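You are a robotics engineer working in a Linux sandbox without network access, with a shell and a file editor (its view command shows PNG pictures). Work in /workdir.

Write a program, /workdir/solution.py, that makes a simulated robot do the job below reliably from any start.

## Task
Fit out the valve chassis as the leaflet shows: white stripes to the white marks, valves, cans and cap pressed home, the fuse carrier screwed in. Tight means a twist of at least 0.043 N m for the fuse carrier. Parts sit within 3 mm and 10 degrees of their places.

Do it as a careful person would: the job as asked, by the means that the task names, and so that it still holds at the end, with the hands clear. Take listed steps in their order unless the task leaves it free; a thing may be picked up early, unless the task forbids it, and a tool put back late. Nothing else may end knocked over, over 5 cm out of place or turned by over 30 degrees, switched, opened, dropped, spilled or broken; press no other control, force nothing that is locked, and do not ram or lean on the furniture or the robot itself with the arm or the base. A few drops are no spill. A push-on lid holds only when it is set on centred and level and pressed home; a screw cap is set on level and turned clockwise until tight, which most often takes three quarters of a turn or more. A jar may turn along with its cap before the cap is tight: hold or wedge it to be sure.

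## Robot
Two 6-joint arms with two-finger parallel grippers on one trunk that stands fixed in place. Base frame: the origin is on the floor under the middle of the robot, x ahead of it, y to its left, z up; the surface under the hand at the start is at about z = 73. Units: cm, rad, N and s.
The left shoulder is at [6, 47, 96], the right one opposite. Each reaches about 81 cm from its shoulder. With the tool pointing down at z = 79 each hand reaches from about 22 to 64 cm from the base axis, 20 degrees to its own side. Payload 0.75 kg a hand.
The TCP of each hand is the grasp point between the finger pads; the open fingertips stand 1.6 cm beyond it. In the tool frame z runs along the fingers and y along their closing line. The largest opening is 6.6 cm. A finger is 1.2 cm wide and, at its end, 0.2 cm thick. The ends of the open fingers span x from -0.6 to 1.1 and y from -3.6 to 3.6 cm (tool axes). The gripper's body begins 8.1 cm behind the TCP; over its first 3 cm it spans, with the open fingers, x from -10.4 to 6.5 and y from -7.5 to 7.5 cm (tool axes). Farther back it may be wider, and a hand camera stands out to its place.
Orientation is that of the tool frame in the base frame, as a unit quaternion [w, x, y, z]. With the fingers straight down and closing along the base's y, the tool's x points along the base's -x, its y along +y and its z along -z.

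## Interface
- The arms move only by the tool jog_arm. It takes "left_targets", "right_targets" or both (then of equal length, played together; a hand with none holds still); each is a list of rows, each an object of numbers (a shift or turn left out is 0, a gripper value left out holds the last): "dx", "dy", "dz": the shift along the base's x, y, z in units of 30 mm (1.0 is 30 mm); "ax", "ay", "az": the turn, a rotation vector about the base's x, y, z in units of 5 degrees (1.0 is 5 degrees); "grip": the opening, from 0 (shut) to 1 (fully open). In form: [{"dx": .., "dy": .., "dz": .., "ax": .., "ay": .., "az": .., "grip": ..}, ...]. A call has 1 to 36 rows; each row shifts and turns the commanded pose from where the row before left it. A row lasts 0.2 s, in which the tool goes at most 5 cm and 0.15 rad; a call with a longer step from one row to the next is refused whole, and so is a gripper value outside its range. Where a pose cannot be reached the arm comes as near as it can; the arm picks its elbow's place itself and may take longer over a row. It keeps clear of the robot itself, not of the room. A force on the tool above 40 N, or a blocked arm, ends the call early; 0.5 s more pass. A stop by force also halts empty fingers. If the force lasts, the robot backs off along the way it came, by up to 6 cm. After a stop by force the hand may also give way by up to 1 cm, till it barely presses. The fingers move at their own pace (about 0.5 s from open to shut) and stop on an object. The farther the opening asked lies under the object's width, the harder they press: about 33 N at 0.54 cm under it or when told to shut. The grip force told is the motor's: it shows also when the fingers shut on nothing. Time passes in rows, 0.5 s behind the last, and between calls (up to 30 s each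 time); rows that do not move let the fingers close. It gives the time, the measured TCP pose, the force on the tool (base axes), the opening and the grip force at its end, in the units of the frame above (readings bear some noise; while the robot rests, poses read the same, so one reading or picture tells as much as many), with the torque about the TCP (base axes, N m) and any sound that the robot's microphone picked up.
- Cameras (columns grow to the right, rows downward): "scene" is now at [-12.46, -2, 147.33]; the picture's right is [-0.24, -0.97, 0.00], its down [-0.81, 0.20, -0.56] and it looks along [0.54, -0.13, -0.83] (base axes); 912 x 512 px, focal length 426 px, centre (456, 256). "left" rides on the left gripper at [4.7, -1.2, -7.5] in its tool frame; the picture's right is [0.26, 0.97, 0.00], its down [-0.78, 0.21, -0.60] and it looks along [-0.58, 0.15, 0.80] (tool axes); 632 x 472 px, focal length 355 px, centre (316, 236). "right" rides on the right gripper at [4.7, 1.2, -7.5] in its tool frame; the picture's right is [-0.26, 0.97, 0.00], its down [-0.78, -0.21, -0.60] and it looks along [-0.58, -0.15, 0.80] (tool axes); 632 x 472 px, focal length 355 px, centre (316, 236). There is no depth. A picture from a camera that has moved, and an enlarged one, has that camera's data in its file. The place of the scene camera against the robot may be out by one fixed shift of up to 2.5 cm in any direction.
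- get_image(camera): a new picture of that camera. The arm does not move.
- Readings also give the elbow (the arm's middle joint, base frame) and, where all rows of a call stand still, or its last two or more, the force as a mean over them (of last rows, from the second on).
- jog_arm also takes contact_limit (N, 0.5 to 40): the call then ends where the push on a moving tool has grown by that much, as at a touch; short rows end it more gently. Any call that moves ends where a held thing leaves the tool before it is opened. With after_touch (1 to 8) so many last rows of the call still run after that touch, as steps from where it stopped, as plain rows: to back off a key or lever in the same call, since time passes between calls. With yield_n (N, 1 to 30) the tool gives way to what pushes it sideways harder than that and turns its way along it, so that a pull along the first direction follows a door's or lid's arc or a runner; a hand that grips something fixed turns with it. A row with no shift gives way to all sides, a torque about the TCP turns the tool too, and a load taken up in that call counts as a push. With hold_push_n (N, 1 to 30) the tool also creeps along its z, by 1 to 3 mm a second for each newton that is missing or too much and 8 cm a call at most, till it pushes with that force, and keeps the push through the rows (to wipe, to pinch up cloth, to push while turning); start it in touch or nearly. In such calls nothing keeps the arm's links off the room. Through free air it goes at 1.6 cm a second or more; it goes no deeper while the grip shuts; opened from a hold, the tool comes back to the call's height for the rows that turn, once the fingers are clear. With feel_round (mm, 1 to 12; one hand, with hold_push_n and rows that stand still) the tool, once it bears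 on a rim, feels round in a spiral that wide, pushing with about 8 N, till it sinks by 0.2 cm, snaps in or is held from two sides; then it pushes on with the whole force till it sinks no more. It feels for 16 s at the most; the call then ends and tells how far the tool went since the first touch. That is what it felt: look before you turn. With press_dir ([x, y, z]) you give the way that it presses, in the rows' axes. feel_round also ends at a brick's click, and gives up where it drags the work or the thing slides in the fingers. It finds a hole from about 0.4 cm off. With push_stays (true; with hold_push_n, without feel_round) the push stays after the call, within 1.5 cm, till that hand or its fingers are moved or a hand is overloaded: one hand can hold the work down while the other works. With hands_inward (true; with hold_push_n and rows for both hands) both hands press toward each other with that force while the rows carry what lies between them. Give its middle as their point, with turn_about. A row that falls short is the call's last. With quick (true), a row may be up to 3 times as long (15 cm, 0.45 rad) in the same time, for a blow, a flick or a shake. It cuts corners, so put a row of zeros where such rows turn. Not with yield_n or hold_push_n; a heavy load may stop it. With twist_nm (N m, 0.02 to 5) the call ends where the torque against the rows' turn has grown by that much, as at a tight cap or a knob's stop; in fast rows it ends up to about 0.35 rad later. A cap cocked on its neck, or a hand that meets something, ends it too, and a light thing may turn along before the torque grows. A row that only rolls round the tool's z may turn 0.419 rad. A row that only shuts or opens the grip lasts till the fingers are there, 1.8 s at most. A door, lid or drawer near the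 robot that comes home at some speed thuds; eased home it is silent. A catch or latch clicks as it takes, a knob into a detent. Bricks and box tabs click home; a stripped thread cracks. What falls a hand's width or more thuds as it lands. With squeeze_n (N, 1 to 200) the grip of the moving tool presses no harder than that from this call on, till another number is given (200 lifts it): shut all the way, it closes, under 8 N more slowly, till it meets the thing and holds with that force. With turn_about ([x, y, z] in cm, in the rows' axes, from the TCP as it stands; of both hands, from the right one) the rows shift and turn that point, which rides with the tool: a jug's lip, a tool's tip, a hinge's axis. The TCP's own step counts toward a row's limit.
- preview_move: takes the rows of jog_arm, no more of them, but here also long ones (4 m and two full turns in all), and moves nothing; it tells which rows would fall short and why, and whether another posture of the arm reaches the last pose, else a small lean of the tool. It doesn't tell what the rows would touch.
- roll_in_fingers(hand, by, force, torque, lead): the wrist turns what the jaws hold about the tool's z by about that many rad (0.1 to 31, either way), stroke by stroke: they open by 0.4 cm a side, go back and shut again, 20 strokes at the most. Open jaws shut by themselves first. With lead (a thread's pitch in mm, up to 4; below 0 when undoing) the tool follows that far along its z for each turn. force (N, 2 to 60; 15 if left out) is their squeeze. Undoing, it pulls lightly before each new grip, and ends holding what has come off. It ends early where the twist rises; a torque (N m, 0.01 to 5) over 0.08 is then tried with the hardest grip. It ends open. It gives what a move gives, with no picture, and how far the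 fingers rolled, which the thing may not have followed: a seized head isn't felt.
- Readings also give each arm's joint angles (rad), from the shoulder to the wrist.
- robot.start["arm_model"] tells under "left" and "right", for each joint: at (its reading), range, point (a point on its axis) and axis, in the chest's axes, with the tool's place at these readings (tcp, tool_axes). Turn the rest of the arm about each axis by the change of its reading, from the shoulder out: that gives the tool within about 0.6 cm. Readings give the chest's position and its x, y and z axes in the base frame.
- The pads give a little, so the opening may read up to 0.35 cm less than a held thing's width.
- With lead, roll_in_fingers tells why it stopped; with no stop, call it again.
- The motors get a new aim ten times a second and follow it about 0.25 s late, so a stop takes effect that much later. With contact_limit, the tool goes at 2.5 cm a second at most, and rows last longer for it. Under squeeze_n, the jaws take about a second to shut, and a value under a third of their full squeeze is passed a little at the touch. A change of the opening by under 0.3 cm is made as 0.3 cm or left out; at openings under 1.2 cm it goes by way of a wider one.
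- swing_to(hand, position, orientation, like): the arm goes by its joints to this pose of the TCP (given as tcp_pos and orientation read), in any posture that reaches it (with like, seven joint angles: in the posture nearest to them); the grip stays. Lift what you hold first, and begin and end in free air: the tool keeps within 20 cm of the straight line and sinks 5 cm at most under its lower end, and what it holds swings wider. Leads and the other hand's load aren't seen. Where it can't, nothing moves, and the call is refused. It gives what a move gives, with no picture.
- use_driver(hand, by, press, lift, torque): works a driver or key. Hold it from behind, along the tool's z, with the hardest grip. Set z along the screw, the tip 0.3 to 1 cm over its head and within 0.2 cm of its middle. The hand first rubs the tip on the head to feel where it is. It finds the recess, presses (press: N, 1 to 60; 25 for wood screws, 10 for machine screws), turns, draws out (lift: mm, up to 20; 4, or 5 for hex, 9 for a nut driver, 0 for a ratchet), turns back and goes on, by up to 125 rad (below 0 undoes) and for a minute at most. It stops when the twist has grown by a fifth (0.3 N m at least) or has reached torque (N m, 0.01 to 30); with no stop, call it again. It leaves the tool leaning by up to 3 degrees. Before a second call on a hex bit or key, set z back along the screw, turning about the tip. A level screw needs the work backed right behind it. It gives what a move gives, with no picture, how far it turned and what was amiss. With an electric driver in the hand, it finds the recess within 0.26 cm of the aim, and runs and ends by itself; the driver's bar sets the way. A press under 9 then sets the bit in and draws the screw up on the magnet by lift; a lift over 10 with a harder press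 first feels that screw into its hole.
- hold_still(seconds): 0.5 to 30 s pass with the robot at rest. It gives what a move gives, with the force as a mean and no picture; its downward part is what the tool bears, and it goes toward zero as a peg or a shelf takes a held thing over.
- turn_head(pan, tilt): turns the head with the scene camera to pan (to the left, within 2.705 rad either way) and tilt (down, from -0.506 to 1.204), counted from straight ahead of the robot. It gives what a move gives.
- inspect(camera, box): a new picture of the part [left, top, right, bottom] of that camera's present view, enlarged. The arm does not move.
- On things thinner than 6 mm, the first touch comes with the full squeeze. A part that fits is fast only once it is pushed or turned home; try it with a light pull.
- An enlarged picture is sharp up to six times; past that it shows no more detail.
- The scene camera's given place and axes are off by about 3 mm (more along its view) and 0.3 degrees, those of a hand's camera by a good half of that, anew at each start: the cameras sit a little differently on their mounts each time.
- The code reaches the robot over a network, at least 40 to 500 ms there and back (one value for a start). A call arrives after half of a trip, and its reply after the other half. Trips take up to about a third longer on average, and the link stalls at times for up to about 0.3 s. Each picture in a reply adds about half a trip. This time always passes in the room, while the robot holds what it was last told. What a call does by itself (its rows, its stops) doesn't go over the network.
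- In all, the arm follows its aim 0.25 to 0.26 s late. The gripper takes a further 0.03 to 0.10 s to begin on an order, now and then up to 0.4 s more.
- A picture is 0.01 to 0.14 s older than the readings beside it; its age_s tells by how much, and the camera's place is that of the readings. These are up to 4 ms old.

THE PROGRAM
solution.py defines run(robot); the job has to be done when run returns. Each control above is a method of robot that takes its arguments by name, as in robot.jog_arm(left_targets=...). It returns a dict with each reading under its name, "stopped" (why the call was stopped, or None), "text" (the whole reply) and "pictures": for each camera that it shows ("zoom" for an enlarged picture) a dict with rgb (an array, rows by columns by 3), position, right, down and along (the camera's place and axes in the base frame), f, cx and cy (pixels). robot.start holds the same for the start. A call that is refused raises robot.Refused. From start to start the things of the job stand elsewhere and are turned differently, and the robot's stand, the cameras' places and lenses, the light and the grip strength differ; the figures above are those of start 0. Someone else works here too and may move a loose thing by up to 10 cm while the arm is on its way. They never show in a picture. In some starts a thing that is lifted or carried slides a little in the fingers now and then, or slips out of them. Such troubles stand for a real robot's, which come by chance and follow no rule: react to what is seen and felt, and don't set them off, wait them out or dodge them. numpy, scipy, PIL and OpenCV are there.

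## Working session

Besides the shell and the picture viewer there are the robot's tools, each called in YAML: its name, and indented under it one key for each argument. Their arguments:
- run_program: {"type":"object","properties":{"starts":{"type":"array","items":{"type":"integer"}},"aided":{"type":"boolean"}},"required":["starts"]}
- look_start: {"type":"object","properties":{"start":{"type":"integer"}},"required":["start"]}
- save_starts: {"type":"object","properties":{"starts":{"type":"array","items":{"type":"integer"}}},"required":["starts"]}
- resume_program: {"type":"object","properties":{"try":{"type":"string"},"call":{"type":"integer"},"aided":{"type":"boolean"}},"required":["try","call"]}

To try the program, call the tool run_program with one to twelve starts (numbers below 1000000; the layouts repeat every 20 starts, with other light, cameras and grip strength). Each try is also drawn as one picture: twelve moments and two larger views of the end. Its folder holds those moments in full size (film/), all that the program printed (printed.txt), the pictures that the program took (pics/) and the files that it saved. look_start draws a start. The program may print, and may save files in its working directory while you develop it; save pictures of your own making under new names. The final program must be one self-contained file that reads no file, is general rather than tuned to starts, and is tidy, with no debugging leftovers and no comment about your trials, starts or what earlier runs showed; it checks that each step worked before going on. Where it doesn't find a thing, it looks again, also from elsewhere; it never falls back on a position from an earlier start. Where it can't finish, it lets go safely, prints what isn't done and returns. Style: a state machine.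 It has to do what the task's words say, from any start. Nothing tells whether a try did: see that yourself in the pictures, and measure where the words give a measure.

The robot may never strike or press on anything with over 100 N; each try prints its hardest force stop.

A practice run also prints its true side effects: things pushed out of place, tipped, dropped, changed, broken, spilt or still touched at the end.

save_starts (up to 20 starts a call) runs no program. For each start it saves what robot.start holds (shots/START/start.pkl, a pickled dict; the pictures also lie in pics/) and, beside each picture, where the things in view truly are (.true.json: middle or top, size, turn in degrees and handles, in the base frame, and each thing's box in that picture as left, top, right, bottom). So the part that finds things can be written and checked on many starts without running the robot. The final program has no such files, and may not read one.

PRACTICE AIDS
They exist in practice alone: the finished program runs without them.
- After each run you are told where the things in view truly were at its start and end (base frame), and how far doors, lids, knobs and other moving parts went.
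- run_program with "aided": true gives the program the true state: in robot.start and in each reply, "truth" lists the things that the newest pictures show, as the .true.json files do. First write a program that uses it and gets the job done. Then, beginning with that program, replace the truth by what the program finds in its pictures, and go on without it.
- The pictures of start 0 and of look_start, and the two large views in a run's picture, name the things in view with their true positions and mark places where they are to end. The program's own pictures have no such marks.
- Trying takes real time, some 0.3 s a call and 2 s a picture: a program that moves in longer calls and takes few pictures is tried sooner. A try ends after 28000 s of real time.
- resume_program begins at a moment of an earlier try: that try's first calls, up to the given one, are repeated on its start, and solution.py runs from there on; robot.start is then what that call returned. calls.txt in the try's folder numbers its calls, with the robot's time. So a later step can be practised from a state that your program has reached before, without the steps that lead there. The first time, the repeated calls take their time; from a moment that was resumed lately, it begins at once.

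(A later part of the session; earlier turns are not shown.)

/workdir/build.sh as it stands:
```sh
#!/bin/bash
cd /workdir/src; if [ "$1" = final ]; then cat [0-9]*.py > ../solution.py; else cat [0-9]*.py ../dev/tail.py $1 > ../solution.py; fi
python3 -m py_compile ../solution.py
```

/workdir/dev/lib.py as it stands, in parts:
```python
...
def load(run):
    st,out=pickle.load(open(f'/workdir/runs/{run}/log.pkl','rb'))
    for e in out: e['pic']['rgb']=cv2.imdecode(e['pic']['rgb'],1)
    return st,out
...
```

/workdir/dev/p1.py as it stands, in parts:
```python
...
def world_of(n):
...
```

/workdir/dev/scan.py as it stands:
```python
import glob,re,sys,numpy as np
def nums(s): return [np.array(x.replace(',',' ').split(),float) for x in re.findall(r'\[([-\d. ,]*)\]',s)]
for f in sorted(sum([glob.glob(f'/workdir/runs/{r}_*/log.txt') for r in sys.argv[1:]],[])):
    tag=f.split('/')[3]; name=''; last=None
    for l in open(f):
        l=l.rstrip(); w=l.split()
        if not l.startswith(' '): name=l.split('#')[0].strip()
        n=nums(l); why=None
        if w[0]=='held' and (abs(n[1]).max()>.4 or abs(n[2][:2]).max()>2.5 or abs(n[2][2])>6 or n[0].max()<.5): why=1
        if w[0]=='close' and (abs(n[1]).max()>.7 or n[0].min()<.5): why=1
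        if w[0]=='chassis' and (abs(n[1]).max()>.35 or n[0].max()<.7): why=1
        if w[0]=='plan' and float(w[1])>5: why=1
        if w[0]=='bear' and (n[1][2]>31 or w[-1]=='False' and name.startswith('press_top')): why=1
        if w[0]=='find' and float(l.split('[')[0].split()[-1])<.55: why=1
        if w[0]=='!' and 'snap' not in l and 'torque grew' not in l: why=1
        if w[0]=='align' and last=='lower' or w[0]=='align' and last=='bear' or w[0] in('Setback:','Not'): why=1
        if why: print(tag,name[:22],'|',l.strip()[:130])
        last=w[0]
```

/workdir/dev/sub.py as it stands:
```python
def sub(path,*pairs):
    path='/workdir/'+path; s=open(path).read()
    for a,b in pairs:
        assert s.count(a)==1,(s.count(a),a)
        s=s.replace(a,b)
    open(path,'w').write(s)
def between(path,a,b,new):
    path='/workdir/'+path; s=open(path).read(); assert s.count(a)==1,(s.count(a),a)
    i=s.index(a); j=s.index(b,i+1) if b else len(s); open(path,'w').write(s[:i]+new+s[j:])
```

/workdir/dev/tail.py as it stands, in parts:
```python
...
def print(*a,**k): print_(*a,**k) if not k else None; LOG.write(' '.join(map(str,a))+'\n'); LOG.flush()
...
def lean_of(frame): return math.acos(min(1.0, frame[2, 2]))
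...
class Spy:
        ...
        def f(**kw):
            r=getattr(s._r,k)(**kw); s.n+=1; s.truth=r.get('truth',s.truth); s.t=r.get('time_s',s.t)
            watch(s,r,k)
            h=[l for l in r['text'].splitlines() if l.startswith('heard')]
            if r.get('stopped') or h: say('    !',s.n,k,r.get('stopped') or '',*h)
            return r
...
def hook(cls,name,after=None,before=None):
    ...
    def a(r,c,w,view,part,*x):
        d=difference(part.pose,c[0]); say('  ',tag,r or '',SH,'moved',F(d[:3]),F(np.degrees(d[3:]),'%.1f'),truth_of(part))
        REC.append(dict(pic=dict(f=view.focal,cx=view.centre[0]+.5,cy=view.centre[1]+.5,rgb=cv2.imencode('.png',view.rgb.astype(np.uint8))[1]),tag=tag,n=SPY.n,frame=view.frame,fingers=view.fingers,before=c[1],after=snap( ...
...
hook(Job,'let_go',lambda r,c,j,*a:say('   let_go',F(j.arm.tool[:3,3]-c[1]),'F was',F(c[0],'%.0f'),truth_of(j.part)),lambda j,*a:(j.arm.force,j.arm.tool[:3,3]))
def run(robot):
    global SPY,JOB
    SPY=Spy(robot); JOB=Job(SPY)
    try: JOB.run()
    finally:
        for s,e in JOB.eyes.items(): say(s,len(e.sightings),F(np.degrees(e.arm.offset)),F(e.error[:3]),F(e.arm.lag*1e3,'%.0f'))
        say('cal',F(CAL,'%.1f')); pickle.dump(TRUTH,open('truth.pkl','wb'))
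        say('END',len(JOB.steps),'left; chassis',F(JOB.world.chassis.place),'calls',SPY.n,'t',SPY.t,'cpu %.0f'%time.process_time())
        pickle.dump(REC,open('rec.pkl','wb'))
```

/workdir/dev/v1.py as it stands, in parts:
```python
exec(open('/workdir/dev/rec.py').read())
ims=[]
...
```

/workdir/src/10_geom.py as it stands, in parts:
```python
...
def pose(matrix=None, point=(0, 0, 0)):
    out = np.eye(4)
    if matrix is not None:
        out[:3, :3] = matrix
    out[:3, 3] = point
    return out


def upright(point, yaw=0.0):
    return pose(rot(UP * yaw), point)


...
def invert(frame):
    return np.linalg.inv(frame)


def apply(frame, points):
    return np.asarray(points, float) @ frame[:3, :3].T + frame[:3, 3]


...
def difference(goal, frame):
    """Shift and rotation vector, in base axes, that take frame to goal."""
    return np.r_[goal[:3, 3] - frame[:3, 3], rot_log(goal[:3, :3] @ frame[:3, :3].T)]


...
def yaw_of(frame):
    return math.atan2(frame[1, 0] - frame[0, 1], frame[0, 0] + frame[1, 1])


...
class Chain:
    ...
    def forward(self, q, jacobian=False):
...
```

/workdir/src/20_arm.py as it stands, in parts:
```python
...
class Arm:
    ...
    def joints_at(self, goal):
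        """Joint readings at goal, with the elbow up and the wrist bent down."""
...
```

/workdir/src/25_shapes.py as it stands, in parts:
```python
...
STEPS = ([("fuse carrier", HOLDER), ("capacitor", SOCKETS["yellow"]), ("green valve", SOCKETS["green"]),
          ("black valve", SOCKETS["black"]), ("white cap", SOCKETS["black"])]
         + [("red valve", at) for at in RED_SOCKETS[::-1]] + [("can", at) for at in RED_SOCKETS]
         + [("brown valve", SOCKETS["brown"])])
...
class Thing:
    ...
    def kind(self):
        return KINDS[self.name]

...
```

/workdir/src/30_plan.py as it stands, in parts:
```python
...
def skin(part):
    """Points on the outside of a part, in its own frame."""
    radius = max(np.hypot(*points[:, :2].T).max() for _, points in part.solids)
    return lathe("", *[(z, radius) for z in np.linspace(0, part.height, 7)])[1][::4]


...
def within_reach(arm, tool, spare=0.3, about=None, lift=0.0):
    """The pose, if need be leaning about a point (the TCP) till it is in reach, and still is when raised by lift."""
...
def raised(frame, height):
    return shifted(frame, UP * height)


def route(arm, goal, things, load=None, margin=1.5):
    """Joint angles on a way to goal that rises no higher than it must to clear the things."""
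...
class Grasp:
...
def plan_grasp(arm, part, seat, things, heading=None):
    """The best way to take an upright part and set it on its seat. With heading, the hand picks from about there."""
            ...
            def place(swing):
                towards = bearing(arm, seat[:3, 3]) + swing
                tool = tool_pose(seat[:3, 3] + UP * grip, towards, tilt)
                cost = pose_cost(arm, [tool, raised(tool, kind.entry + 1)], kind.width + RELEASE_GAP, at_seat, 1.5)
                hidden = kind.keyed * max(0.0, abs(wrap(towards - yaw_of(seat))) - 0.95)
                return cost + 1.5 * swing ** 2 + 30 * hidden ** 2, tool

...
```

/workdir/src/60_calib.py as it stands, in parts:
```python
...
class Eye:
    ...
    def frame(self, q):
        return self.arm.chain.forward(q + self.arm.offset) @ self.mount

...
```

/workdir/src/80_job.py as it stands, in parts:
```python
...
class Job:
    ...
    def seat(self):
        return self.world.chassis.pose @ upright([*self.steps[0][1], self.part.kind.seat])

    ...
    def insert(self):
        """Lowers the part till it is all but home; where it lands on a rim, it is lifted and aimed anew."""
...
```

```bash
cd /workdir; python3 - <<'E'
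import sys; sys.path.insert(0,'/workdir/dev')
from sub import *
sub('src/30_plan.py',('''    """Points on the outside of a part, in its own frame."""''','''    """Points on the outside of a carried part, in its own frame, with room under it for a slide."""'''),
("np.linspace(0, part.height, 7)])[1][::4]","np.linspace(-1.0, part.height, 8)])[1][::4]"))
sub('dev/tail.py',("def run(robot):","""MOV=[]
hook(Arm,'follow',lambda r,c,a,path,*x,**k:MOV.append(dict(n=SPY.n,side=a.side,q0=c[0],lag0=c[1],cmd0=c[2],goal=path[-1],npath=len(path),q=a.q.copy(),way=a.way.copy(),lag=a.lag.copy(),cmd=a.command.copy(),F=a.force,tq=a.torques,err=difference(a.tool,a.chain.forward(path[-1]+a.offset)),by=[f.name for f in traceback.extract_stack()][-5:-2])),lambda a,*x,**k:(a.q.copy(),a.lag.copy(),a.command.copy()))
def run(robot):"""),("pickle.dump(REC,open('rec.pkl','wb'))","pickle.dump(REC,open('rec.pkl','wb')); pickle.dump(MOV,open('mov.pkl','wb'))"))
E
cat > dev/p5.py <<'E'
from p1 import *
for n in map(int,sys.argv[1:]):
    j=world_of(n); w=j.world; out=[]
    for name,at in STEPS:
        part=min([p for p in w.parts if p.name==name and p.support is not w.chassis],key=lambda p:p.place[0]); arm=j.arms[part.kind.side]; seat=w.chassis.pose@upright([*at,part.kind.seat]); oth=[t for t in w.things if t is not part]
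        try:
            g=plan_grasp(arm,part,seat,w.things); ih=invert(g.pick)@part.pose
            arm.q=arm.joints_at(within_reach(arm,raised(g.pick,2.3))); arm.opening=part.kind.width
            s=seat if part.kind.keyed else upright(seat[:3,3],yaw_of(g.place@ih))
            path=route(arm,within_reach(arm,raised(s@invert(ih),part.kind.entry+1.6)),oth,apply(ih,skin(part)))
            T=[arm.chain.forward(q) for q in path]
            out.append('%.0f/%.0f'%(max(t[2,3] for t in T),max(np.degrees(lean_of(t@ih)) for t in T)))
        except Trouble as e: out.append(str(e))
        part.pose,part.support=seat,w.chassis
    print(n,*out,flush=True)
E
cd dev; (python3 p5.py 0 1 2 3 4 5 6 7 8 9 > /tmp/a.txt 2>&1 & python3 p5.py 10 11 12 13 14 15 16 17 18 19 > /tmp/b.txt 2>&1; wait); cat /tmp/a.txt /tmp/b.txt; cd ..; ./build.sh
```

```text
0 87/1 90/1 93/2 87/1 93/0 94/0 88/5 86/0 95/2 93/1 93/0 88/5
1 85/3 90/4 94/3 87/1 93/0 87/1 91/5 86/0 96/1 95/2 93/0 86/0
2 85/3 90/3 94/2 87/1 93/0 87/1 91/6 86/0 96/1 93/1 93/0 86/1
3 85/1 90/1 93/2 87/1 93/0 86/1 86/5 86/0 96/3 94/1 93/0 86/4
4 86/1 90/1 94/2 87/1 94/0 87/1 91/5 86/0 97/3 94/3 93/0 86/6
5 86/1 90/3 94/4 88/0 94/0 87/2 90/4 86/0 97/1 94/1 93/0 86/2
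6 87/4 90/5 94/2 88/1 94/0 87/2 89/6 86/0 97/1 94/2 93/0 86/0
7 86/1 90/2 95/3 87/0 93/0 87/1 89/4 86/0 96/3 94/1 93/0 86/3
8 85/0 90/1 93/1 89/1 93/0 94/0 89/6 86/0 96/3 93/1 93/0 88/4
9 87/4 92/7 93/2 87/1 95/1 87/2 91/6 86/0 96/2 94/1 93/0 86/1
10 87/1 90/3 93/1 87/2 93/0 94/0 89/7 86/0 96/1 95/1 93/0 86/1
11 85/3 90/5 94/3 88/1 94/0 87/2 89/4 86/0 96/1 93/2 93/0 87/0
12 85/3 90/5 93/3 87/1 95/1 87/2 91/6 86/0 96/1 93/2 93/0 87/0
13 85/2 90/2 94/2 87/1 93/0 87/2 91/6 86/0 96/1 93/1 93/0 86/2
14 85/3 90/5 94/1 87/2 94/0 94/0 91/7 86/0 96/1 93/2 93/0 87/0
15 87/1 90/2 93/3 87/0 95/1 86/1 89/4 86/0 96/1 95/1 93/0 86/2
16 87/1 90/1 93/2 87/1 95/1 87/0 91/5 86/0 95/3 93/1 93/0 86/4
17 87/4 90/8 93/2 87/1 94/0 94/0 86/5 86/0 97/1 94/1 93/3 86/0
18 87/3 90/5 94/4 87/0 93/0 87/2 89/4 86/0 97/1 94/1 94/0 86/0
19 85/1 90/2 93/2 89/1 94/1 96/0 88/5 86/0 96/3 94/1 93/0 86/3
```

run_program:
  starts: [160,162,164,166,168,169,170,171,172,173,174,175]

```text
start 160: the program ran to its end; ended at 941 s after 562 calls; force stops 0; side effects: none; picture: runs/037_start160/film.png
truly, at the start (base frame, cm): fuse carrier middle [57.3, -25.7, 75.3], turned 57.0 degrees; black valve middle [64.6, 18.2, 79.2], turned -103.0 degrees; green valve middle [61.2, 24.1, 78.4], turned -43.0 degrees; plug-in capacitor middle [62.7, -29.3, 78.3], turned -88.0 degrees; white top cap middle [61.3, 30.1, 73.8], turned 121.0 degrees; red valve middle [51.6, 17.7, 77.6], turned -63.0 degrees; red valve middle [54.6, 23.8, 77.6], turned -128.0 degrees; red valve middle [58.1, 18.0, 77.6], turned -78.0 degrees; screening can middle [48.4, -27.1, 77.7], turned 57.0 degrees; screening can middle [54.0, -30.8, 77.7], turned 57.0 degrees; screening can middle [59.6, -34.4, 77.7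], turned 57.0 degrees; brown valve middle [51.8, -22.2, 78.1], turned -153.0 degrees; valve chassis middle [52.3, -3.0, 76.7], turned -90.0 degrees; valve stand middle [58.0, 21.0, 74.2], turned -88.0 degrees; small valve stand middle [55.6, -28.2, 74.2], turned -123.0 degrees
truly, at the end (base frame, cm): fuse carrier middle [52.1, -9.6, 78.2], turned 24.0 degrees; black valve middle [56.5, 6.8, 81.8], turned -90.0 degrees; green valve middle [56.5, 0.6, 80.9], turned -90.0 degrees; plug-in capacitor middle [56.5, -5.6, 80.8], turned -91.0 degrees; white top cap middle [56.5, 6.8, 87.1], turned 119.0 degrees; red valve middle [48.3, -5.6, 80.1], turned -91.0 degrees; red valve middle [48.3, 0.6, 80.1], turned -91.0 degrees; red valve middle [48.3, 6.8, 80.1], turned -91.0 degrees; screening can middle [48.3, 6.8, 80.3], turned 107.0 degrees; screening can middle [48.3, 0.6, 80.3], turned 113.0 degrees; screening can middle [48.3, -5.6, 80.3], turned 86.0 degrees; brown valve middle [48.3, -12.2, 80.6], turned -90.0 degrees; scrap tray middle [51.8, 49.0, 74.2], turned -90.0 degrees; new winding middle [47.8, 61.0, 74.7], turned 90.0 degrees; small valve stand middle [55.5, -28.3, 74.2], turned -123.0 degrees; burnt winding middle [57.8, 61.0, 74.7], turned 90.0 degrees
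The chassis is fitted out.

start 162: the program ran to its end; ended at 898 s after 538 calls; force stops 0; side effects: none; picture: runs/037_start162/film.png
truly, at the start (base frame, cm): fuse carrier middle [50.5, -23.6, 75.3], turned 89.0 degrees; black valve middle [57.1, 15.6, 79.2], turned -110.0 degrees; green valve middle [54.5, 21.9, 78.4], turned -50.0 degrees; plug-in capacitor middle [57.0, -23.7, 78.3], turned -56.0 degrees; white top cap middle [53.2, 29.3, 73.8], turned 117.0 degrees; red valve middle [44.2, 16.7, 77.6], turned -70.0 degrees; red valve middle [47.9, 22.4, 77.6], turned -135.0 degrees; red valve middle [50.7, 16.2, 77.6], turned -85.0 degrees; screening can middle [43.7, -29.5, 77.7], turned 89.0 degrees; screening can middle [50.4, -29.6, 77.7], turned 89.0 degrees; screening can middle [57.1, -29.7, 77.7], turned 89.0 degrees; brown valve middle [44.0, -23.5, 78.1], turned -121.0 degrees; valve chassis middle [52.3, -3.0, 76.7], turned -90.0 degrees; valve stand middle [50.9, 19.2, 74.2], turned -95.0 degrees; small valve stand middle [50.4, -26.6, 74.2], turned -91.0 degrees
truly, at the end (base frame, cm): fuse carrier middle [52.1, -9.6, 78.2], turned 29.0 degrees; black valve middle [56.5, 6.8, 81.8], turned -90.0 degrees; green valve middle [56.5, 0.6, 80.9], turned -90.0 degrees; plug-in capacitor middle [56.5, -5.6, 80.8], turned -90.0 degrees; white top cap middle [56.5, 6.8, 87.1], turned 111.0 degrees; red valve middle [48.3, -5.6, 80.1], turned -90.0 degrees; red valve middle [48.3, 0.6, 80.1], turned -90.0 degrees; red valve middle [48.3, 6.8, 80.1], turned -90.0 degrees; screening can middle [48.3, 6.8, 80.3], turned 95.0 degrees; screening can middle [48.3, 0.6, 80.3], turned 146.0 degrees; screening can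 middle [48.3, -5.6, 80.3], turned 116.0 degrees; brown valve middle [48.3, -12.2, 80.6], turned -90.0 degrees; scrap tray middle [51.8, 49.0, 74.2], turned -90.0 degrees; new winding middle [47.8, 61.0, 74.7], turned 90.0 degrees; small valve stand middle [50.5, -26.6, 74.2], turned -91.0 degrees; valve stand middle [50.9, 19.0, 74.2], turned -95.0 degrees
The chassis is fitted out.

start 164: the program ran to its end; ended at 984 s after 583 calls; force stops 0; side effects: none; picture: runs/037_start164/film.png
truly, at the start (base frame, cm): fuse carrier middle [44.0, -25.4, 75.3], turned 60.0 degrees; black valve middle [60.9, 15.2, 79.2], turned -111.0 degrees; green valve middle [58.3, 21.5, 78.4], turned -51.0 degrees; plug-in capacitor middle [49.6, -28.7, 78.3], turned -85.0 degrees; white top cap middle [41.1, 23.5, 73.8], turned 101.0 degrees; red valve middle [48.0, 16.5, 77.6], turned -71.0 degrees; red valve middle [51.8, 22.2, 77.6], turned -136.0 degrees; red valve middle [54.5, 15.9, 77.6], turned -86.0 degrees; screening can middle [35.2, -27.3, 77.7], turned 60.0 degrees; screening can middle [41.0, -30.6, 77.7], turned 60.0 degrees; screening can middle [46.8, -34.0, 77.7], turned 60.0 degrees; brown valve middle [38.4, -22.2, 78.1], turned -150.0 degrees; small valve stand middle [42.5, -28.0, 74.2], turned -120.0 degrees; valve chassis middle [52.3, -3.0, 76.7], turned -90.0 degrees; valve stand middle [54.8, 18.9, 74.2], turned -96.0 degrees
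truly, at the end (base frame, cm): fuse carrier middle [52.1, -9.6, 78.2], turned 29.0 degrees; black valve middle [56.5, 6.8, 81.8], turned -89.0 degrees; green valve middle [56.5, 0.6, 80.9], turned -90.0 degrees; plug-in capacitor middle [56.5, -5.6, 80.8], turned -90.0 degrees; white top cap middle [56.5, 6.8, 87.1], turned 96.0 degrees; red valve middle [48.3, -5.6, 80.1], turned -91.0 degrees; red valve middle [48.3, 0.6, 80.1], turned -90.0 degrees; red valve middle [48.3, 6.8, 80.1], turned -90.0 degrees; screening can middle [48.3, 6.8, 80.3], turned 105.0 degrees; screening can middle [48.3, 0.6, 80.3], turned 127.0 degrees; screening can middle [48.3, -5.6, 80.3], turned 87.0 degrees; brown valve middle [48.3, -12.2, 80.6], turned -90.0 degrees; small valve stand middle [42.6, -28.0, 74.2], turned -120.0 degrees; scrap tray middle [51.8, 49.0, 74.2], turned -90.0 degrees; new winding middle [47.8, 61.0, 74.7], turned 90.0 degrees; valve stand middle [54.8, 18.9, 74.2], turned -96.0 degrees
The chassis is fitted out.

start 166: the program ran to its end; ended at 949 s after 561 calls; force stops 0; side effects: none; picture: runs/037_start166/film.png
truly, at the start (base frame, cm): fuse carrier middle [57.1, -23.7, 75.3], turned 105.0 degrees; black valve middle [50.5, 17.3, 79.2], turned -111.0 degrees; green valve middle [47.9, 23.6, 78.4], turned -51.0 degrees; plug-in capacitor middle [63.3, -22.0, 78.3], turned -40.0 degrees; white top cap middle [50.8, 32.8, 73.8], turned 90.0 degrees; red valve middle [37.6, 18.6, 77.6], turned -71.0 degrees; red valve middle [41.4, 24.2, 77.6], turned -136.0 degrees; red valve middle [44.0, 17.9, 77.6], turned -86.0 degrees; screening can middle [52.2, -31.3, 77.7], turned 105.0 degrees; screening can middle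 [58.7, -29.5, 77.7], turned 105.0 degrees; screening can middle [65.1, -27.7, 77.7], turned 105.0 degrees; brown valve middle [50.8, -25.4, 78.1], turned -105.0 degrees; small valve stand middle [57.9, -26.6, 74.2], turned -75.0 degrees; valve stand middle [44.3, 20.9, 74.2], turned -96.0 degrees; valve chassis middle [52.3, -3.0, 76.7], turned -90.0 degrees
truly, at the end (base frame, cm): fuse carrier middle [52.1, -9.6, 78.2], turned -165.0 degrees; black valve middle [56.5, 6.8, 81.8], turned -90.0 degrees; green valve middle [56.5, 0.6, 80.9], turned -91.0 degrees; plug-in capacitor middle [56.5, -5.6, 80.8], turned -91.0 degrees; white top cap middle [56.5, 6.8, 87.2], turned 66.0 degrees; red valve middle [48.3, -5.6, 80.1], turned -90.0 degrees; red valve middle [48.3, 0.6, 80.1], turned -90.0 degrees; red valve middle [48.3, 6.8, 80.1], turned -91.0 degrees; screening can middle [48.3, 6.8, 80.3], turned 131.0 degrees; screening can middle [48.3, 0.6, 80.3], turned 172.0 degrees; screening can middle [48.3, -5.6, 80.3], turned 130.0 degrees; brown valve middle [48.3, -12.2, 80.6], turned -90.0 degrees; scrap tray middle [51.8, 49.0, 74.2], turned -90.0 degrees; new winding middle [47.8, 61.0, 74.7], turned 90.0 degrees; valve stand middle [44.5, 20.6, 74.2], turned -96.0 degrees; small valve stand middle [57.9, -26.6, 74.2], turned -75.0 degrees
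The chassis is fitted out.

start 168: the program ran to its end; ended at 1090 s after 572 calls; force stops 0; side effects: none; picture: runs/037_start168/film.png
truly, at the start (base frame, cm): fuse carrier middle [52.6, -24.9, 75.3], turned 63.0 degrees; black valve middle [64.8, 15.4, 79.2], turned -112.0 degrees; green valve middle [62.3, 21.8, 78.4], turned -52.0 degrees; plug-in capacitor middle [58.4, -27.8, 78.3], turned -82.0 degrees; white top cap middle [57.1, 33.6, 73.8], turned 86.0 degrees; red valve middle [51.9, 16.9, 77.6], turned -72.0 degrees; red valve middle [55.8, 22.5, 77.6], turned -137.0 degrees; red valve middle [58.3, 16.2, 77.6], turned -87.0 degrees; screening can middle [43.9, -27.2, 77.7], turned 63.0 degrees; screening can middle [49.9, -30.2, 77.7], turned 63.0 degrees; screening can middle [55.9, -33.3, 77.7], turned 63.0 degrees; brown valve middle [46.8, -21.9, 78.1], turned -147.0 degrees; small valve stand middle [51.3, -27.5, 74.2], turned -117.0 degrees; valve chassis middle [52.3, -3.0, 76.7], turned -90.0 degrees; valve stand middle [58.7, 19.2, 74.2], turned -97.0 degrees
truly, at the end (base frame, cm): fuse carrier middle [52.0, -9.7, 78.2], turned 51.0 degrees; black valve middle [56.5, 6.7, 81.8], turned -91.0 degrees; green valve middle [56.4, 0.5, 80.9], turned -90.0 degrees; plug-in capacitor middle [56.4, -5.7, 80.8], turned -91.0 degrees; white top cap middle [56.5, 6.7, 87.1], turned 62.0 degrees; red valve middle [48.2, -5.6, 80.1], turned -90.0 degrees; red valve middle [48.2, 0.6, 80.1], turned -90.0 degrees; red valve middle [48.3, 6.8, 80.1], turned -91.0 degrees; screening can middle [48.3, 6.8, 80.3], turned 114.0 degrees; screening can middle [48.2, 0.6, 80.3], turned 115.0 degrees; screening can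 middle [48.2, -5.6, 80.3], turned 89.0 degrees; brown valve middle [48.2, -12.2, 80.6], turned -90.0 degrees; scrap tray middle [51.8, 49.0, 74.2], turned -90.0 degrees; new winding middle [47.8, 61.0, 74.7], turned 90.0 degrees; small valve stand middle [51.3, -27.6, 74.2], turned -117.0 degrees; burnt winding middle [57.8, 61.0, 74.7], turned 90.0 degrees
The chassis is fitted out.

start 169: the program ran to its end; ended at 997 s after 577 calls; force stops 0; side effects: none; picture: runs/037_start169/film.png
truly, at the start (base frame, cm): fuse carrier middle [57.1, -25.9, 75.3], turned 121.0 degrees; black valve middle [55.3, 16.4, 79.2], turned -114.0 degrees; green valve middle [53.1, 22.8, 78.4], turned -54.0 degrees; plug-in capacitor middle [62.7, -22.5, 78.3], turned -24.0 degrees; white top cap middle [42.6, 32.0, 73.8], turned 90.0 degrees; red valve middle [42.5, 18.4, 77.6], turned -74.0 degrees; red valve middle [46.6, 23.9, 77.6], turned -139.0 degrees; red valve middle [48.9, 17.4, 77.6], turned -89.0 degrees; screening can middle [54.5, -34.5, 77.7], turned 121.0 degrees; screening can middle [60.2, -31.0, 77.7], turned 121.0 degrees; screening can middle [65.9, -27.6, 77.7], turned 121.0 degrees; brown valve middle [51.5, -29.3, 78.1], turned -89.0 degrees; small valve stand middle [58.7, -28.5, 74.2], turned -59.0 degrees; valve chassis middle [52.3, -3.0, 76.7], turned -90.0 degrees; valve stand middle [49.4, 20.4, 74.2], turned -99.0 degrees
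truly, at the end (base frame, cm): fuse carrier middle [52.1, -9.6, 78.2], turned -83.0 degrees; black valve middle [56.5, 6.8, 81.8], turned -90.0 degrees; green valve middle [56.5, 0.6, 80.9], turned -91.0 degrees; plug-in capacitor middle [56.5, -5.6, 80.8], turned -90.0 degrees; white top cap middle [56.5, 6.8, 87.1], turned 94.0 degrees; red valve middle [48.3, -5.6, 80.1], turned -91.0 degrees; red valve middle [48.3, 0.6, 80.1], turned -90.0 degrees; red valve middle [48.3, 6.8, 80.1], turned -90.0 degrees; screening can middle [48.3, 6.8, 80.3], turned 133.0 degrees; screening can middle [48.3, 0.6, 80.3], turned -180.0 degrees; screening can middle [48.3, -5.6, 80.3], turned 143.0 degrees; brown valve middle [48.3, -12.2, 80.6], turned -89.0 degrees; scrap tray middle [51.8, 49.0, 74.2], turned -90.0 degrees; new winding middle [47.8, 61.0, 74.7], turned 90.0 degrees; valve stand middle [49.5, 20.3, 74.2], turned -99.0 degrees; small valve stand middle [58.6, -28.5, 74.2], turned -59.0 degrees
The chassis is fitted out.

start 170: the program ran to its end; ended at 948 s after 564 calls; force stops 0; side effects: none; picture: runs/037_start170/film.png
truly, at the start (base frame, cm): fuse carrier middle [55.7, -25.0, 75.3], turned 83.0 degrees; black valve middle [64.2, 15.1, 79.2], turned -114.0 degrees; green valve middle [61.9, 21.5, 78.4], turned -54.0 degrees; plug-in capacitor middle [62.1, -25.8, 78.3], turned -62.0 degrees; white top cap middle [59.9, 31.2, 73.8], turned 71.0 degrees; red valve middle [51.3, 17.1, 77.6], turned -74.0 degrees; red valve middle [55.4, 22.5, 77.6], turned -139.0 degrees; red valve middle [57.8, 16.1, 77.6], turned -89.0 degrees; screening can middle [48.3, -30.2, 77.7], turned 83.0 degrees; screening can middle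 [55.0, -31.0, 77.7], turned 83.0 degrees; screening can middle [61.6, -31.7, 77.7], turned 83.0 degrees; brown valve middle [49.2, -24.3, 78.1], turned -127.0 degrees; small valve stand middle [55.3, -28.0, 74.2], turned -97.0 degrees; valve chassis middle [52.3, -3.0, 76.7], turned -90.0 degrees; valve stand middle [58.2, 19.0, 74.2], turned -99.0 degrees
truly, at the end (base frame, cm): fuse carrier middle [52.0, -9.6, 78.2], turned -87.0 degrees; black valve middle [56.5, 6.8, 81.8], turned -90.0 degrees; green valve middle [56.5, 0.6, 80.9], turned -90.0 degrees; plug-in capacitor middle [56.4, -5.6, 80.8], turned -90.0 degrees; white top cap middle [56.5, 6.8, 87.1], turned 49.0 degrees; red valve middle [48.2, -5.6, 80.1], turned -91.0 degrees; red valve middle [48.3, 0.6, 80.1], turned -91.0 degrees; red valve middle [48.3, 6.8, 80.1], turned -90.0 degrees; screening can middle [48.3, 6.8, 80.3], turned 102.0 degrees; screening can middle [48.3, 0.6, 80.3], turned 143.0 degrees; screening can middle [48.2, -5.6, 80.3], turned 114.0 degrees; brown valve middle [48.2, -12.2, 80.6], turned -89.0 degrees; scrap tray middle [51.8, 49.0, 74.2], turned -90.0 degrees; new winding middle [47.8, 61.0, 74.7], turned 90.0 degrees; small valve stand middle [55.3, -28.0, 74.2], turned -97.0 degrees; valve stand middle [58.2, 19.1, 74.2], turned -99.0 degrees
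The chassis is fitted out.

start 171: the program ran to its end; ended at 1180 s after 593 calls; force stops 0; side effects: none; picture: runs/037_start171/film.png
truly, at the start (base frame, cm): fuse carrier middle [51.6, -23.3, 75.3], turned 103.0 degrees; black valve middle [51.5, 18.6, 79.2], turned -102.0 degrees; green valve middle [48.0, 24.4, 78.4], turned -42.0 degrees; plug-in capacitor middle [57.9, -21.8, 78.3], turned -42.0 degrees; white top cap middle [50.3, 32.1, 73.8], turned 95.0 degrees; red valve middle [38.5, 18.0, 77.6], turned -62.0 degrees; red valve middle [41.4, 24.1, 77.6], turned -127.0 degrees; red valve middle [45.0, 18.3, 77.6], turned -77.0 degrees; screening can middle [46.4, -30.7, 77.7], turned 103.0 degrees; screening can middle [53.0, -29.2, 77.7], turned 103.0 degrees; screening can middle [59.5, -27.6, 77.7], turned 103.0 degrees; brown valve middle [45.2, -24.8, 78.1], turned -107.0 degrees; small valve stand middle [52.3, -26.2, 74.2], turned -77.0 degrees; valve chassis middle [52.3, -3.0, 76.7], turned -90.0 degrees; valve stand middle [44.8, 21.3, 74.2], turned -87.0 degrees; leaflet middle [76.5, -15.2, 86.3], turned -86.0 degrees
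truly, at the end (base frame, cm): fuse carrier middle [52.1, -9.6, 78.2], turned -93.0 degrees; black valve middle [56.5, 6.8, 81.8], turned -90.0 degrees; green valve middle [56.5, 0.6, 80.9], turned -90.0 degrees; plug-in capacitor middle [56.5, -5.6, 80.8], turned -91.0 degrees; white top cap middle [56.5, 6.8, 87.1], turned 75.0 degrees; red valve middle [48.3, -5.6, 80.1], turned -90.0 degrees; red valve middle [48.3, 0.6, 80.1], turned -90.0 degrees; red valve middle [48.3, 6.8, 80.1], turned -90.0 degrees; screening can middle [48.3, 6.8, 80.3], turned 121.0 degrees; screening can middle [48.3, 0.6, 80.3], turned 162.0 degrees; screening can middle [48.3, -5.6, 80.3], turned 124.0 degrees; brown valve middle [48.3, -12.2, 80.6], turned -89.0 degrees; scrap tray middle [51.8, 49.0, 74.2], turned -90.0 degrees; new winding middle [47.8, 61.0, 74.7], turned 90.0 degrees; valve stand middle [45.0, 21.1, 74.2], turned -87.0 degrees; small valve stand middle [52.3, -26.2, 74.2], turned -77.0 degrees
The chassis is fitted out.

start 172: the program ran to its end; ended at 937 s after 553 calls; force stops 0; side effects: none; picture: runs/037_start172/film.png
truly, at the start (base frame, cm): fuse carrier middle [51.7, -23.8, 75.3], turned 107.0 degrees; black valve middle [53.2, 14.9, 79.2], turned -112.0 degrees; green valve middle [50.7, 21.2, 78.4], turned -52.0 degrees; plug-in capacitor middle [57.9, -21.9, 78.3], turned -38.0 degrees; white top cap middle [41.6, 31.3, 73.8], turned 108.0 degrees; red valve middle [40.3, 16.4, 77.6], turned -72.0 degrees; red valve middle [44.2, 22.0, 77.6], turned -137.0 degrees; red valve middle [46.7, 15.7, 77.6], turned -87.0 degrees; screening can middle [47.1, -31.5, 77.7], turned 107.0 degrees; screening can middle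 [53.5, -29.5, 77.7], turned 107.0 degrees; screening can middle [59.9, -27.6, 77.7], turned 107.0 degrees; brown valve middle [45.5, -25.7, 78.1], turned -103.0 degrees; valve stand middle [47.1, 18.7, 74.2], turned -97.0 degrees; valve chassis middle [52.3, -3.0, 76.7], turned -90.0 degrees; small valve stand middle [52.6, -26.7, 74.2], turned -73.0 degrees
truly, at the end (base frame, cm): fuse carrier middle [52.0, -9.6, 78.2], turned 24.0 degrees; black valve middle [56.5, 6.8, 81.8], turned -90.0 degrees; green valve middle [56.5, 0.6, 80.9], turned -90.0 degrees; plug-in capacitor middle [56.5, -5.6, 80.8], turned -90.0 degrees; white top cap middle [56.5, 6.8, 87.1], turned 112.0 degrees; red valve middle [48.3, -5.6, 80.1], turned -90.0 degrees; red valve middle [48.3, 0.6, 80.1], turned -91.0 degrees; red valve middle [48.3, 6.8, 80.1], turned -90.0 degrees; screening can middle [48.3, 6.8, 80.3], turned 134.0 degrees; screening can middle [48.3, 0.6, 80.3], turned 167.0 degrees; screening can middle [48.3, -5.6, 80.3], turned 131.0 degrees; brown valve middle [48.2, -12.2, 80.6], turned -89.0 degrees; scrap tray middle [51.8, 49.0, 74.2], turned -90.0 degrees; new winding middle [47.8, 61.0, 74.7], turned 90.0 degrees; small valve stand middle [52.6, -26.7, 74.2], turned -73.0 degrees; valve stand middle [47.1, 18.7, 74.2], turned -97.0 degrees
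The chassis is fitted out.

start 173: the program ran to its end; ended at 1093 s after 573 calls; force stops 0; side effects: none; picture: runs/037_start173/film.png
truly, at the start (base frame, cm): fuse carrier middle [53.4, -26.4, 75.3], turned 77.0 degrees; black valve middle [52.0, 14.9, 79.2], turned -117.0 degrees; green valve middle [50.2, 21.5, 78.4], turned -57.0 degrees; plug-in capacitor middle [59.7, -27.8, 78.3], turned -68.0 degrees; white top cap middle [63.2, 30.2, 73.8], turned 63.0 degrees; red valve middle [39.3, 17.6, 77.6], turned -77.0 degrees; red valve middle [43.7, 22.8, 77.6], turned -142.0 degrees; red valve middle [45.7, 16.3, 77.6], turned -92.0 degrees; screening can middle [45.5, -30.7, 77.7], turned 77.0 degrees; screening can middle [52.0, -32.2, 77.7], turned 77.0 degrees; screening can middle [58.5, -33.7, 77.7], turned 77.0 degrees; brown valve middle [47.0, -24.9, 78.1], turned -133.0 degrees; small valve stand middle [52.7, -29.3, 74.2], turned -103.0 degrees; valve stand middle [46.3, 19.2, 74.2], turned -102.0 degrees; valve chassis middle [52.3, -3.0, 76.7], turned -90.0 degrees
truly, at the end (base frame, cm): fuse carrier middle [52.1, -9.6, 78.2], turned -107.0 degrees; black valve middle [56.5, 6.8, 81.8], turned -90.0 degrees; green valve middle [56.5, 0.6, 80.9], turned -90.0 degrees; plug-in capacitor middle [56.5, -5.6, 80.8], turned -90.0 degrees; white top cap middle [56.5, 6.8, 87.1], turned 40.0 degrees; red valve middle [48.3, -5.6, 80.1], turned -91.0 degrees; red valve middle [48.3, 0.6, 80.1], turned -91.0 degrees; red valve middle [48.3, 6.8, 80.1], turned -89.0 degrees; screening can middle [48.3, 6.8, 80.3], turned 95.0 degrees; screening can middle [48.3, 0.6, 80.3], turned 122.0 degrees; screening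 can middle [48.3, -5.6, 80.3], turned 107.0 degrees; brown valve middle [48.3, -12.2, 80.6], turned -90.0 degrees; scrap tray middle [51.8, 49.0, 74.2], turned -90.0 degrees; new winding middle [47.8, 61.0, 74.7], turned 90.0 degrees; small valve stand middle [52.7, -29.3, 74.2], turned -103.0 degrees; valve stand middle [46.3, 19.2, 74.2], turned -102.0 degrees
The chassis is fitted out.

start 174: the program ran to its end; ended at 1000 s after 536 calls; force stops 0; side effects: none; picture: runs/037_start174/film.png
truly, at the start (base frame, cm): fuse carrier middle [52.5, -24.6, 75.3], turned 102.0 degrees; black valve middle [64.1, 16.7, 79.2], turned -113.0 degrees; green valve middle [61.8, 23.0, 78.4], turned -53.0 degrees; plug-in capacitor middle [58.8, -23.2, 78.3], turned -43.0 degrees; white top cap middle [43.4, 28.3, 73.8], turned 128.0 degrees; red valve middle [51.3, 18.5, 77.6], turned -73.0 degrees; red valve middle [55.3, 24.0, 77.6], turned -138.0 degrees; red valve middle [57.7, 17.6, 77.6], turned -88.0 degrees; screening can middle [47.1, -31.8, 77.7], turned 102.0 degrees; screening can middle [53.7, -30.4, 77.7], turned 102.0 degrees; screening can middle [60.3, -29.1, 77.7], turned 102.0 degrees; brown valve middle [46.1, -25.9, 78.1], turned -108.0 degrees; valve chassis middle [52.3, -3.0, 76.7], turned -90.0 degrees; valve stand middle [58.1, 20.5, 74.2], turned -98.0 degrees; small valve stand middle [53.1, -27.5, 74.2], turned -78.0 degrees
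truly, at the end (base frame, cm): fuse carrier middle [52.1, -9.6, 78.2], turned 29.0 degrees; black valve middle [56.5, 6.8, 81.8], turned -90.0 degrees; green valve middle [56.5, 0.6, 80.9], turned -91.0 degrees; plug-in capacitor middle [56.5, -5.6, 80.8], turned -88.0 degrees; white top cap middle [56.5, 6.8, 87.1], turned 137.0 degrees; red valve middle [48.3, -5.6, 80.1], turned -91.0 degrees; red valve middle [48.3, 0.6, 80.1], turned -91.0 degrees; red valve middle [48.3, 6.8, 80.1], turned -91.0 degrees; screening can middle [48.3, 6.8, 80.3], turned 123.0 degrees; screening can middle [48.3, 0.6, 80.3], turned 170.0 degrees; screening can middle [48.3, -5.6, 80.3], turned 120.0 degrees; brown valve middle [48.3, -12.2, 80.6], turned -89.0 degrees; scrap tray middle [51.8, 49.0, 74.2], turned -90.0 degrees; new winding middle [47.8, 61.0, 74.7], turned 90.0 degrees; small valve stand middle [53.1, -27.5, 74.2], turned -78.0 degrees; burnt winding middle [57.8, 61.0, 74.7], turned 90.0 degrees
The chassis is fitted out.

start 175: the program ran to its end; ended at 1001 s after 562 calls; force stops 0; side effects: none; picture: runs/037_start175/film.png
truly, at the start (base frame, cm): fuse carrier middle [55.8, -26.2, 75.3], turned 78.0 degrees; black valve middle [60.4, 17.3, 79.2], turned -96.0 degrees; green valve middle [56.3, 22.7, 78.4], turned -36.0 degrees; plug-in capacitor middle [62.2, -27.6, 78.3], turned -67.0 degrees; white top cap middle [38.2, 28.1, 73.8], turned 113.0 degrees; red valve middle [47.6, 15.2, 77.6], turned -56.0 degrees; red valve middle [49.8, 21.6, 77.6], turned -121.0 degrees; red valve middle [54.0, 16.2, 77.6], turned -71.0 degrees; screening can middle [48.0, -30.7, 77.7], turned 78.0 degrees; screening can middle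 [54.5, -32.1, 77.7], turned 78.0 degrees; screening can middle [61.1, -33.5, 77.7], turned 78.0 degrees; brown valve middle [49.5, -24.8, 78.1], turned -132.0 degrees; small valve stand middle [55.2, -29.2, 74.2], turned -102.0 degrees; valve chassis middle [52.3, -3.0, 76.7], turned -90.0 degrees
truly, at the end (base frame, cm): fuse carrier middle [52.1, -9.6, 78.2], turned 47.0 degrees; black valve middle [56.5, 6.8, 81.8], turned -90.0 degrees; green valve middle [56.5, 0.6, 80.9], turned -90.0 degrees; plug-in capacitor middle [56.5, -5.6, 80.8], turned -89.0 degrees; white top cap middle [56.5, 6.8, 87.1], turned 125.0 degrees; red valve middle [48.3, -5.6, 80.1], turned -90.0 degrees; red valve middle [48.3, 0.6, 80.1], turned -92.0 degrees; red valve middle [48.3, 6.8, 80.1], turned -91.0 degrees; screening can middle [48.3, 6.8, 80.3], turned 99.0 degrees; screening can middle [48.3, 0.6, 80.3], turned 136.0 degrees; screening can middle [48.3, -5.6, 80.3], turned 109.0 degrees; brown valve middle [48.3, -12.2, 80.6], turned -89.0 degrees; scrap tray middle [51.8, 49.0, 74.2], turned -90.0 degrees; new winding middle [47.8, 61.0, 74.7], turned 90.0 degrees; small valve stand middle [55.2, -29.2, 74.2], turned -103.0 degrees; burnt winding middle [57.8, 61.0, 74.7], turned 90.0 degrees
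The chassis is fitted out.
```

```bash
cd /workdir; python3 dev/scan.py 037; sed -n '/^approach white cap/,/^approach red/p' runs/037_start166/log.txt | head -40; for d in runs/037_*; do echo -n "$(grep -c 'heard.*snap' $d/log.txt) "; done; echo; grep -h "heard" runs/037_*/log.txt | sed -E 's/[0-9]+//' | sort | uniq -c
```

```text
037_start164 align capacitor | align capacitor #140 t=272 [56.43 -5.53 85.16] F [0 0 -2] op 2.73
037_start168 align can | align can #413 t=818 [48.73 0.28 91.03] F [4 4 1] op 3.23
037_start169 approach capacitor | plan 5.96 grip 6.6 h90 t25 h23 t25
037_start169 align can | align can #363 t=664 [48.73 7.07 92.30] F [2 1 0] op 3.22
037_start171 align capacitor | align capacitor #131 t=307 [56.98 -5.56 85.12] F [0 -0 -0] op 2.73
037_start171 align green valve | align green valve #175 t=396 [57.11 0.45 85.81] F [3 -2 0] op 2.81
037_start171 align can | align can #436 t=899 [48.76 0.61 91.01] F [1 1 -0] op 3.31
037_start171 align can | held  [0.92, 0.93] moved [0.09 0.27 0.01] [3.2 -1.1 0.0]
037_start175 approach white cap | close  [0.46, 0.44, 0.44] moved [0.19 0.03 0.03] [0.0 0.0 0.0]
037_start175 align can | align can #407 t=754 [48.57 0.53 91.41] F [-3 -4 -2] op 3.32
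approach white cap #201 t=376 [56.84 6.81 89.12] F [1 -2 -0] op 4.05
   plan 0.36 grip 2.2 h-18 t20 h-39 t20
   close  [0.75, 0.76] moved [0.03 0.07 0.03] [0.0 0.0 0.0] 
take white cap #203 t=380 [48.56 33.38 82.80] F [-0 0 -0] op 3.15
   settle 1 [0.07 0.05 -0.04] [-1 0 0]
align white cap #210 t=396 [56.46 6.28 90.67] F [-3 2 -1] op 1.65
   held  [0.81, 0.79] moved [-0.05 0.04 -0.01] [0.5 0.6 0.0] 
   chassis  [0.85] [0.02 -0.04 -0.04] -0.1 
insert white cap #211 t=396 [56.44 6.21 90.71] F [-3 2 -1] op 1.65
   settle 4 [-0.09 0.05 -0.12] [5 -4 0]
   lower 5 [0.04 0.08 0.55] [-1 1 10]
push_home white cap #221 t=412 [56.98 6.45 88.94] F [-1 1 10] op 1.65
   bear 1 [-0.05 0.04 -0.50] [-4 4 6] False
   let_go [-0.25 0.28 -0.63] F was [0 -1 4] 
press_top white cap #229 t=421 [56.64 6.78 87.81] F [-2 2 0] op 2.67
    ! 232 jog_arm  heard: snap
   settle 4 [0.10 0.07 -0.07] [2 -3 0]
   lower 0 [0.10 0.07 0.53] [2 -3 0]
   bear 0 [0.00 0.00 0.00] [2 -3 0] True
withdraw white cap #235 t=432 [57.08 6.33 90.16] F [2 -3 0] op 0.0
approach red valve #236 t=433 [57.05 6.40 91.65] F [3 -2 1] op 0.0
11 11 11 11 11 11 11 11 11 11 11 11 
    132     !  jog_arm  heard: snap
```

```bash
cd /workdir; cat > dev/m1.py <<'E'
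import pickle,glob,numpy as np
F=lambda x,k='%.2f':'['+' '.join(k%v for v in np.ravel(x))+']'
S=[]
for f in sorted(glob.glob('/workdir/runs/037_*/mov.pkl')):
    M=pickle.load(open(f,'rb')); cur=None
    for i,m in enumerate(M):
        if 'settle' in m['by']:
            if cur and np.allclose(cur[-1]['goal'],m['goal'],atol=2e-3) and cur[-1]['n']==m['n']-1: cur.append(m)
            else: cur=[m]; S.append((f.split('/')[3],cur))
print(len(S))
for k in range(4):
    e=np.array([c[k]['err'] for _,c in S if len(c)==4]); print(k,len(e),'xy',np.percentile(np.hypot(e[:,0],e[:,1]),[50,90,99]).round(2),'z',np.percentile(abs(e[:,2]),[50,90,99]).round(2))
for r,c in sorted(S,key=lambda s:-abs(s[1][-1]['err'][2]))[:5]:
    print(r,c[0]['n'],c[0]['side'],F(c[0]['goal']))
    for m in c: print('  from',F((m['q0']-m['goal'])*1e3,'%4.0f'),'to',F((m['q']-m['goal'])*1e3,'%4.0f'),'way',m['way'],'lag2',F(m['lag0'][:,1]*1e3,'%.0f'),'lag3',F(m['lag0'][:,2]*1e3,'%.0f'),F(m['err'][:3]),F(m['F'],'%.0f'))
E
python3 dev/m1.py
```

```text
366
0 123 xy [0.12 0.21 0.44] z [0.16 0.42 0.78]
1 123 xy [0.13 0.23 0.36] z [0.2  0.46 0.86]
2 123 xy [0.13 0.21 0.31] z [0.19 0.44 0.76]
3 123 xy [0.09 0.19 0.26] z [0.1  0.39 0.59]
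037_start162 234 left [0.90 1.06 0.63 -0.01 1.00 -0.03]
  from [  -1   -8   15    9    9  -17] to [  -1   -2   14    7   -7   -5] way [1 1 0 0 0 1] lag2 [-29 6] lag3 [-30 -14] [-0.15 0.07 -0.37] [4 -6 0]
  from [  -1   -2   14    7   -7   -5] to [  -1   -0   -3    4   13   -5] way [1 1 0 0 1 1] lag2 [-29 7] lag3 [-38 -14] [-0.12 0.13 0.01] [-3 4 0]
  from [  -1   -0   -3    4   13   -5] to [   1   11  -15   -1   13   -1] way [1 1 1 0 0 1] lag2 [-29 7] lag3 [-36 -14] [-0.06 0.02 -0.29] [-3 3 0]
  from [   1   11  -15   -1   13   -1] to [  -0    5   15    1  -15    3] way [0 0 1 1 0 1] lag2 [-29 7] lag3 [-30 -6] [-0.07 0.11 -0.77] [2 -3 0]
037_start162 324 right [0.91 0.99 0.54 -0.01 1.06 0.06]
  from [  -2   16  -36    7   28   -5] to [   0    7   18    0  -12   -5] way [1 0 1 0 0 1] lag2 [-35 -11] lag3 [-2 6] [-0.10 -0.10 -1.12] [4 4 -0]
  from [   0    7   18    0  -12   -5] to [   1    3  -18    4   16   -1] way [1 0 0 0 1 1] lag2 [-40 -11] lag3 [-10 -2] [-0.13 0.09 0.32] [0 -1 0]
  from [   1    3  -18    4   16   -1] to [   1    5    4   -5   -9    6] way [0 0 1 0 0 1] lag2 [-42 -11] lag3 [-2 6] [0.03 0.04 -0.45] [2 4 -0]
  from [   1    5    4   -5   -9    6] to [   1    4   12    4   -9   -5] way [0 0 0 1 1 0] lag2 [-45 -11] lag3 [-5 3] [-0.17 0.06 -0.62] [1 0 -1]
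037_start164 241 left [0.65 0.91 0.70 0.05 1.17 0.00]
  from [   0   -1    7   11   14  -13] to [  -0   -1    1    4    2   -5] way [1 1 0 0 0 1] lag2 [-23 -3] lag3 [-24 -16] [-0.10 -0.02 -0.03] [2 0 0]
  from [  -0   -1    1    4    2   -5] to [  -1    7   -7   -1    2   -4] way [1 1 0 0 0 1] lag2 [-23 -3] lag3 [-25 -16] [0.07 0.01 -0.23] [3 -3 1]
  from [  -1    7   -7   -1    2   -4] to [  -0    6    0    2    2   -2] way [1 0 1 1 0 1] lag2 [-23 -3] lag3 [-21 -13] [-0.09 0.04 -0.44] [5 -5 2]
  from [  -0    6    0    2    2   -2] to [  -0    6    5    2   -3   -2] way [1 0 1 0 0 1] lag2 [-28 -3] lag3 [-21 -13] [-0.06 0.03 -0.51] [-2 1 -1]
037_start169 366 right [0.91 0.91 0.74 0.03 0.87 -0.26]
  from [  -1    0  -16   -1   12   -2] to [  -2   -0   -8   -1    8   -1] way [1 0 1 1 0 1] lag2 [-43 -5] lag3 [-17 -8] [0.10 -0.05 0.29] [0 -0 -1]
  from [  -2   -0   -8   -1    8   -1] to [  -1   -1    2   -3    3    3] way [1 0 1 1 0 1] lag2 [-43 -5] lag3 [-17 -2] [0.05 -0.14 -0.07] [-1 -2 -1]
  from [  -1   -1    2   -3    3    3] to [  -1   -2   -1   -3   -6    3] way [1 0 0 1 0 0] lag2 [-43 -5] lag3 [-17 -3] [0.19 0.01 0.24] [3 2 1]
  from [  -1   -2   -1   -3   -6    3] to [  -0   -1   15    0   -7   -1] way [1 1 1 1 1 0] lag2 [-43 -5] lag3 [-17 -3] [-0.10 -0.14 -0.51] [2 2 -2]
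037_start175 390 right [0.78 0.85 0.82 0.23 1.10 -0.59]
  from [   1    3   -5   -4   16    1] to [   1   -0    6   -3    2    1] way [0 0 1 1 0 0] lag2 [-36 -3] lag3 [-22 -9] [-0.14 -0.11 -0.24] [-2 -2 -2]
  from [   1   -0    6   -3    2    1] to [   1   -1    3    0   -5   -1] way [0 0 0 1 0 0] lag2 [-36 -3] lag3 [-22 -14] [-0.02 0.07 -0.02] [2 2 1]
  from [   1   -1    3    0   -5   -1] to [   1   -1  -10   -2    9   -1] way [0 0 0 1 1 1] lag2 [-36 -3] lag3 [-24 -14] [-0.01 0.07 0.35] [-4 -3 -1]
  from [   1   -1  -10   -2    9   -1] to [   1   11   -6    2    2    3] way [0 1 1 1 0 1] lag2 [-36 -3] lag3 [-18 -10] [-0.07 0.09 -0.50] [0 -1 -1]
```

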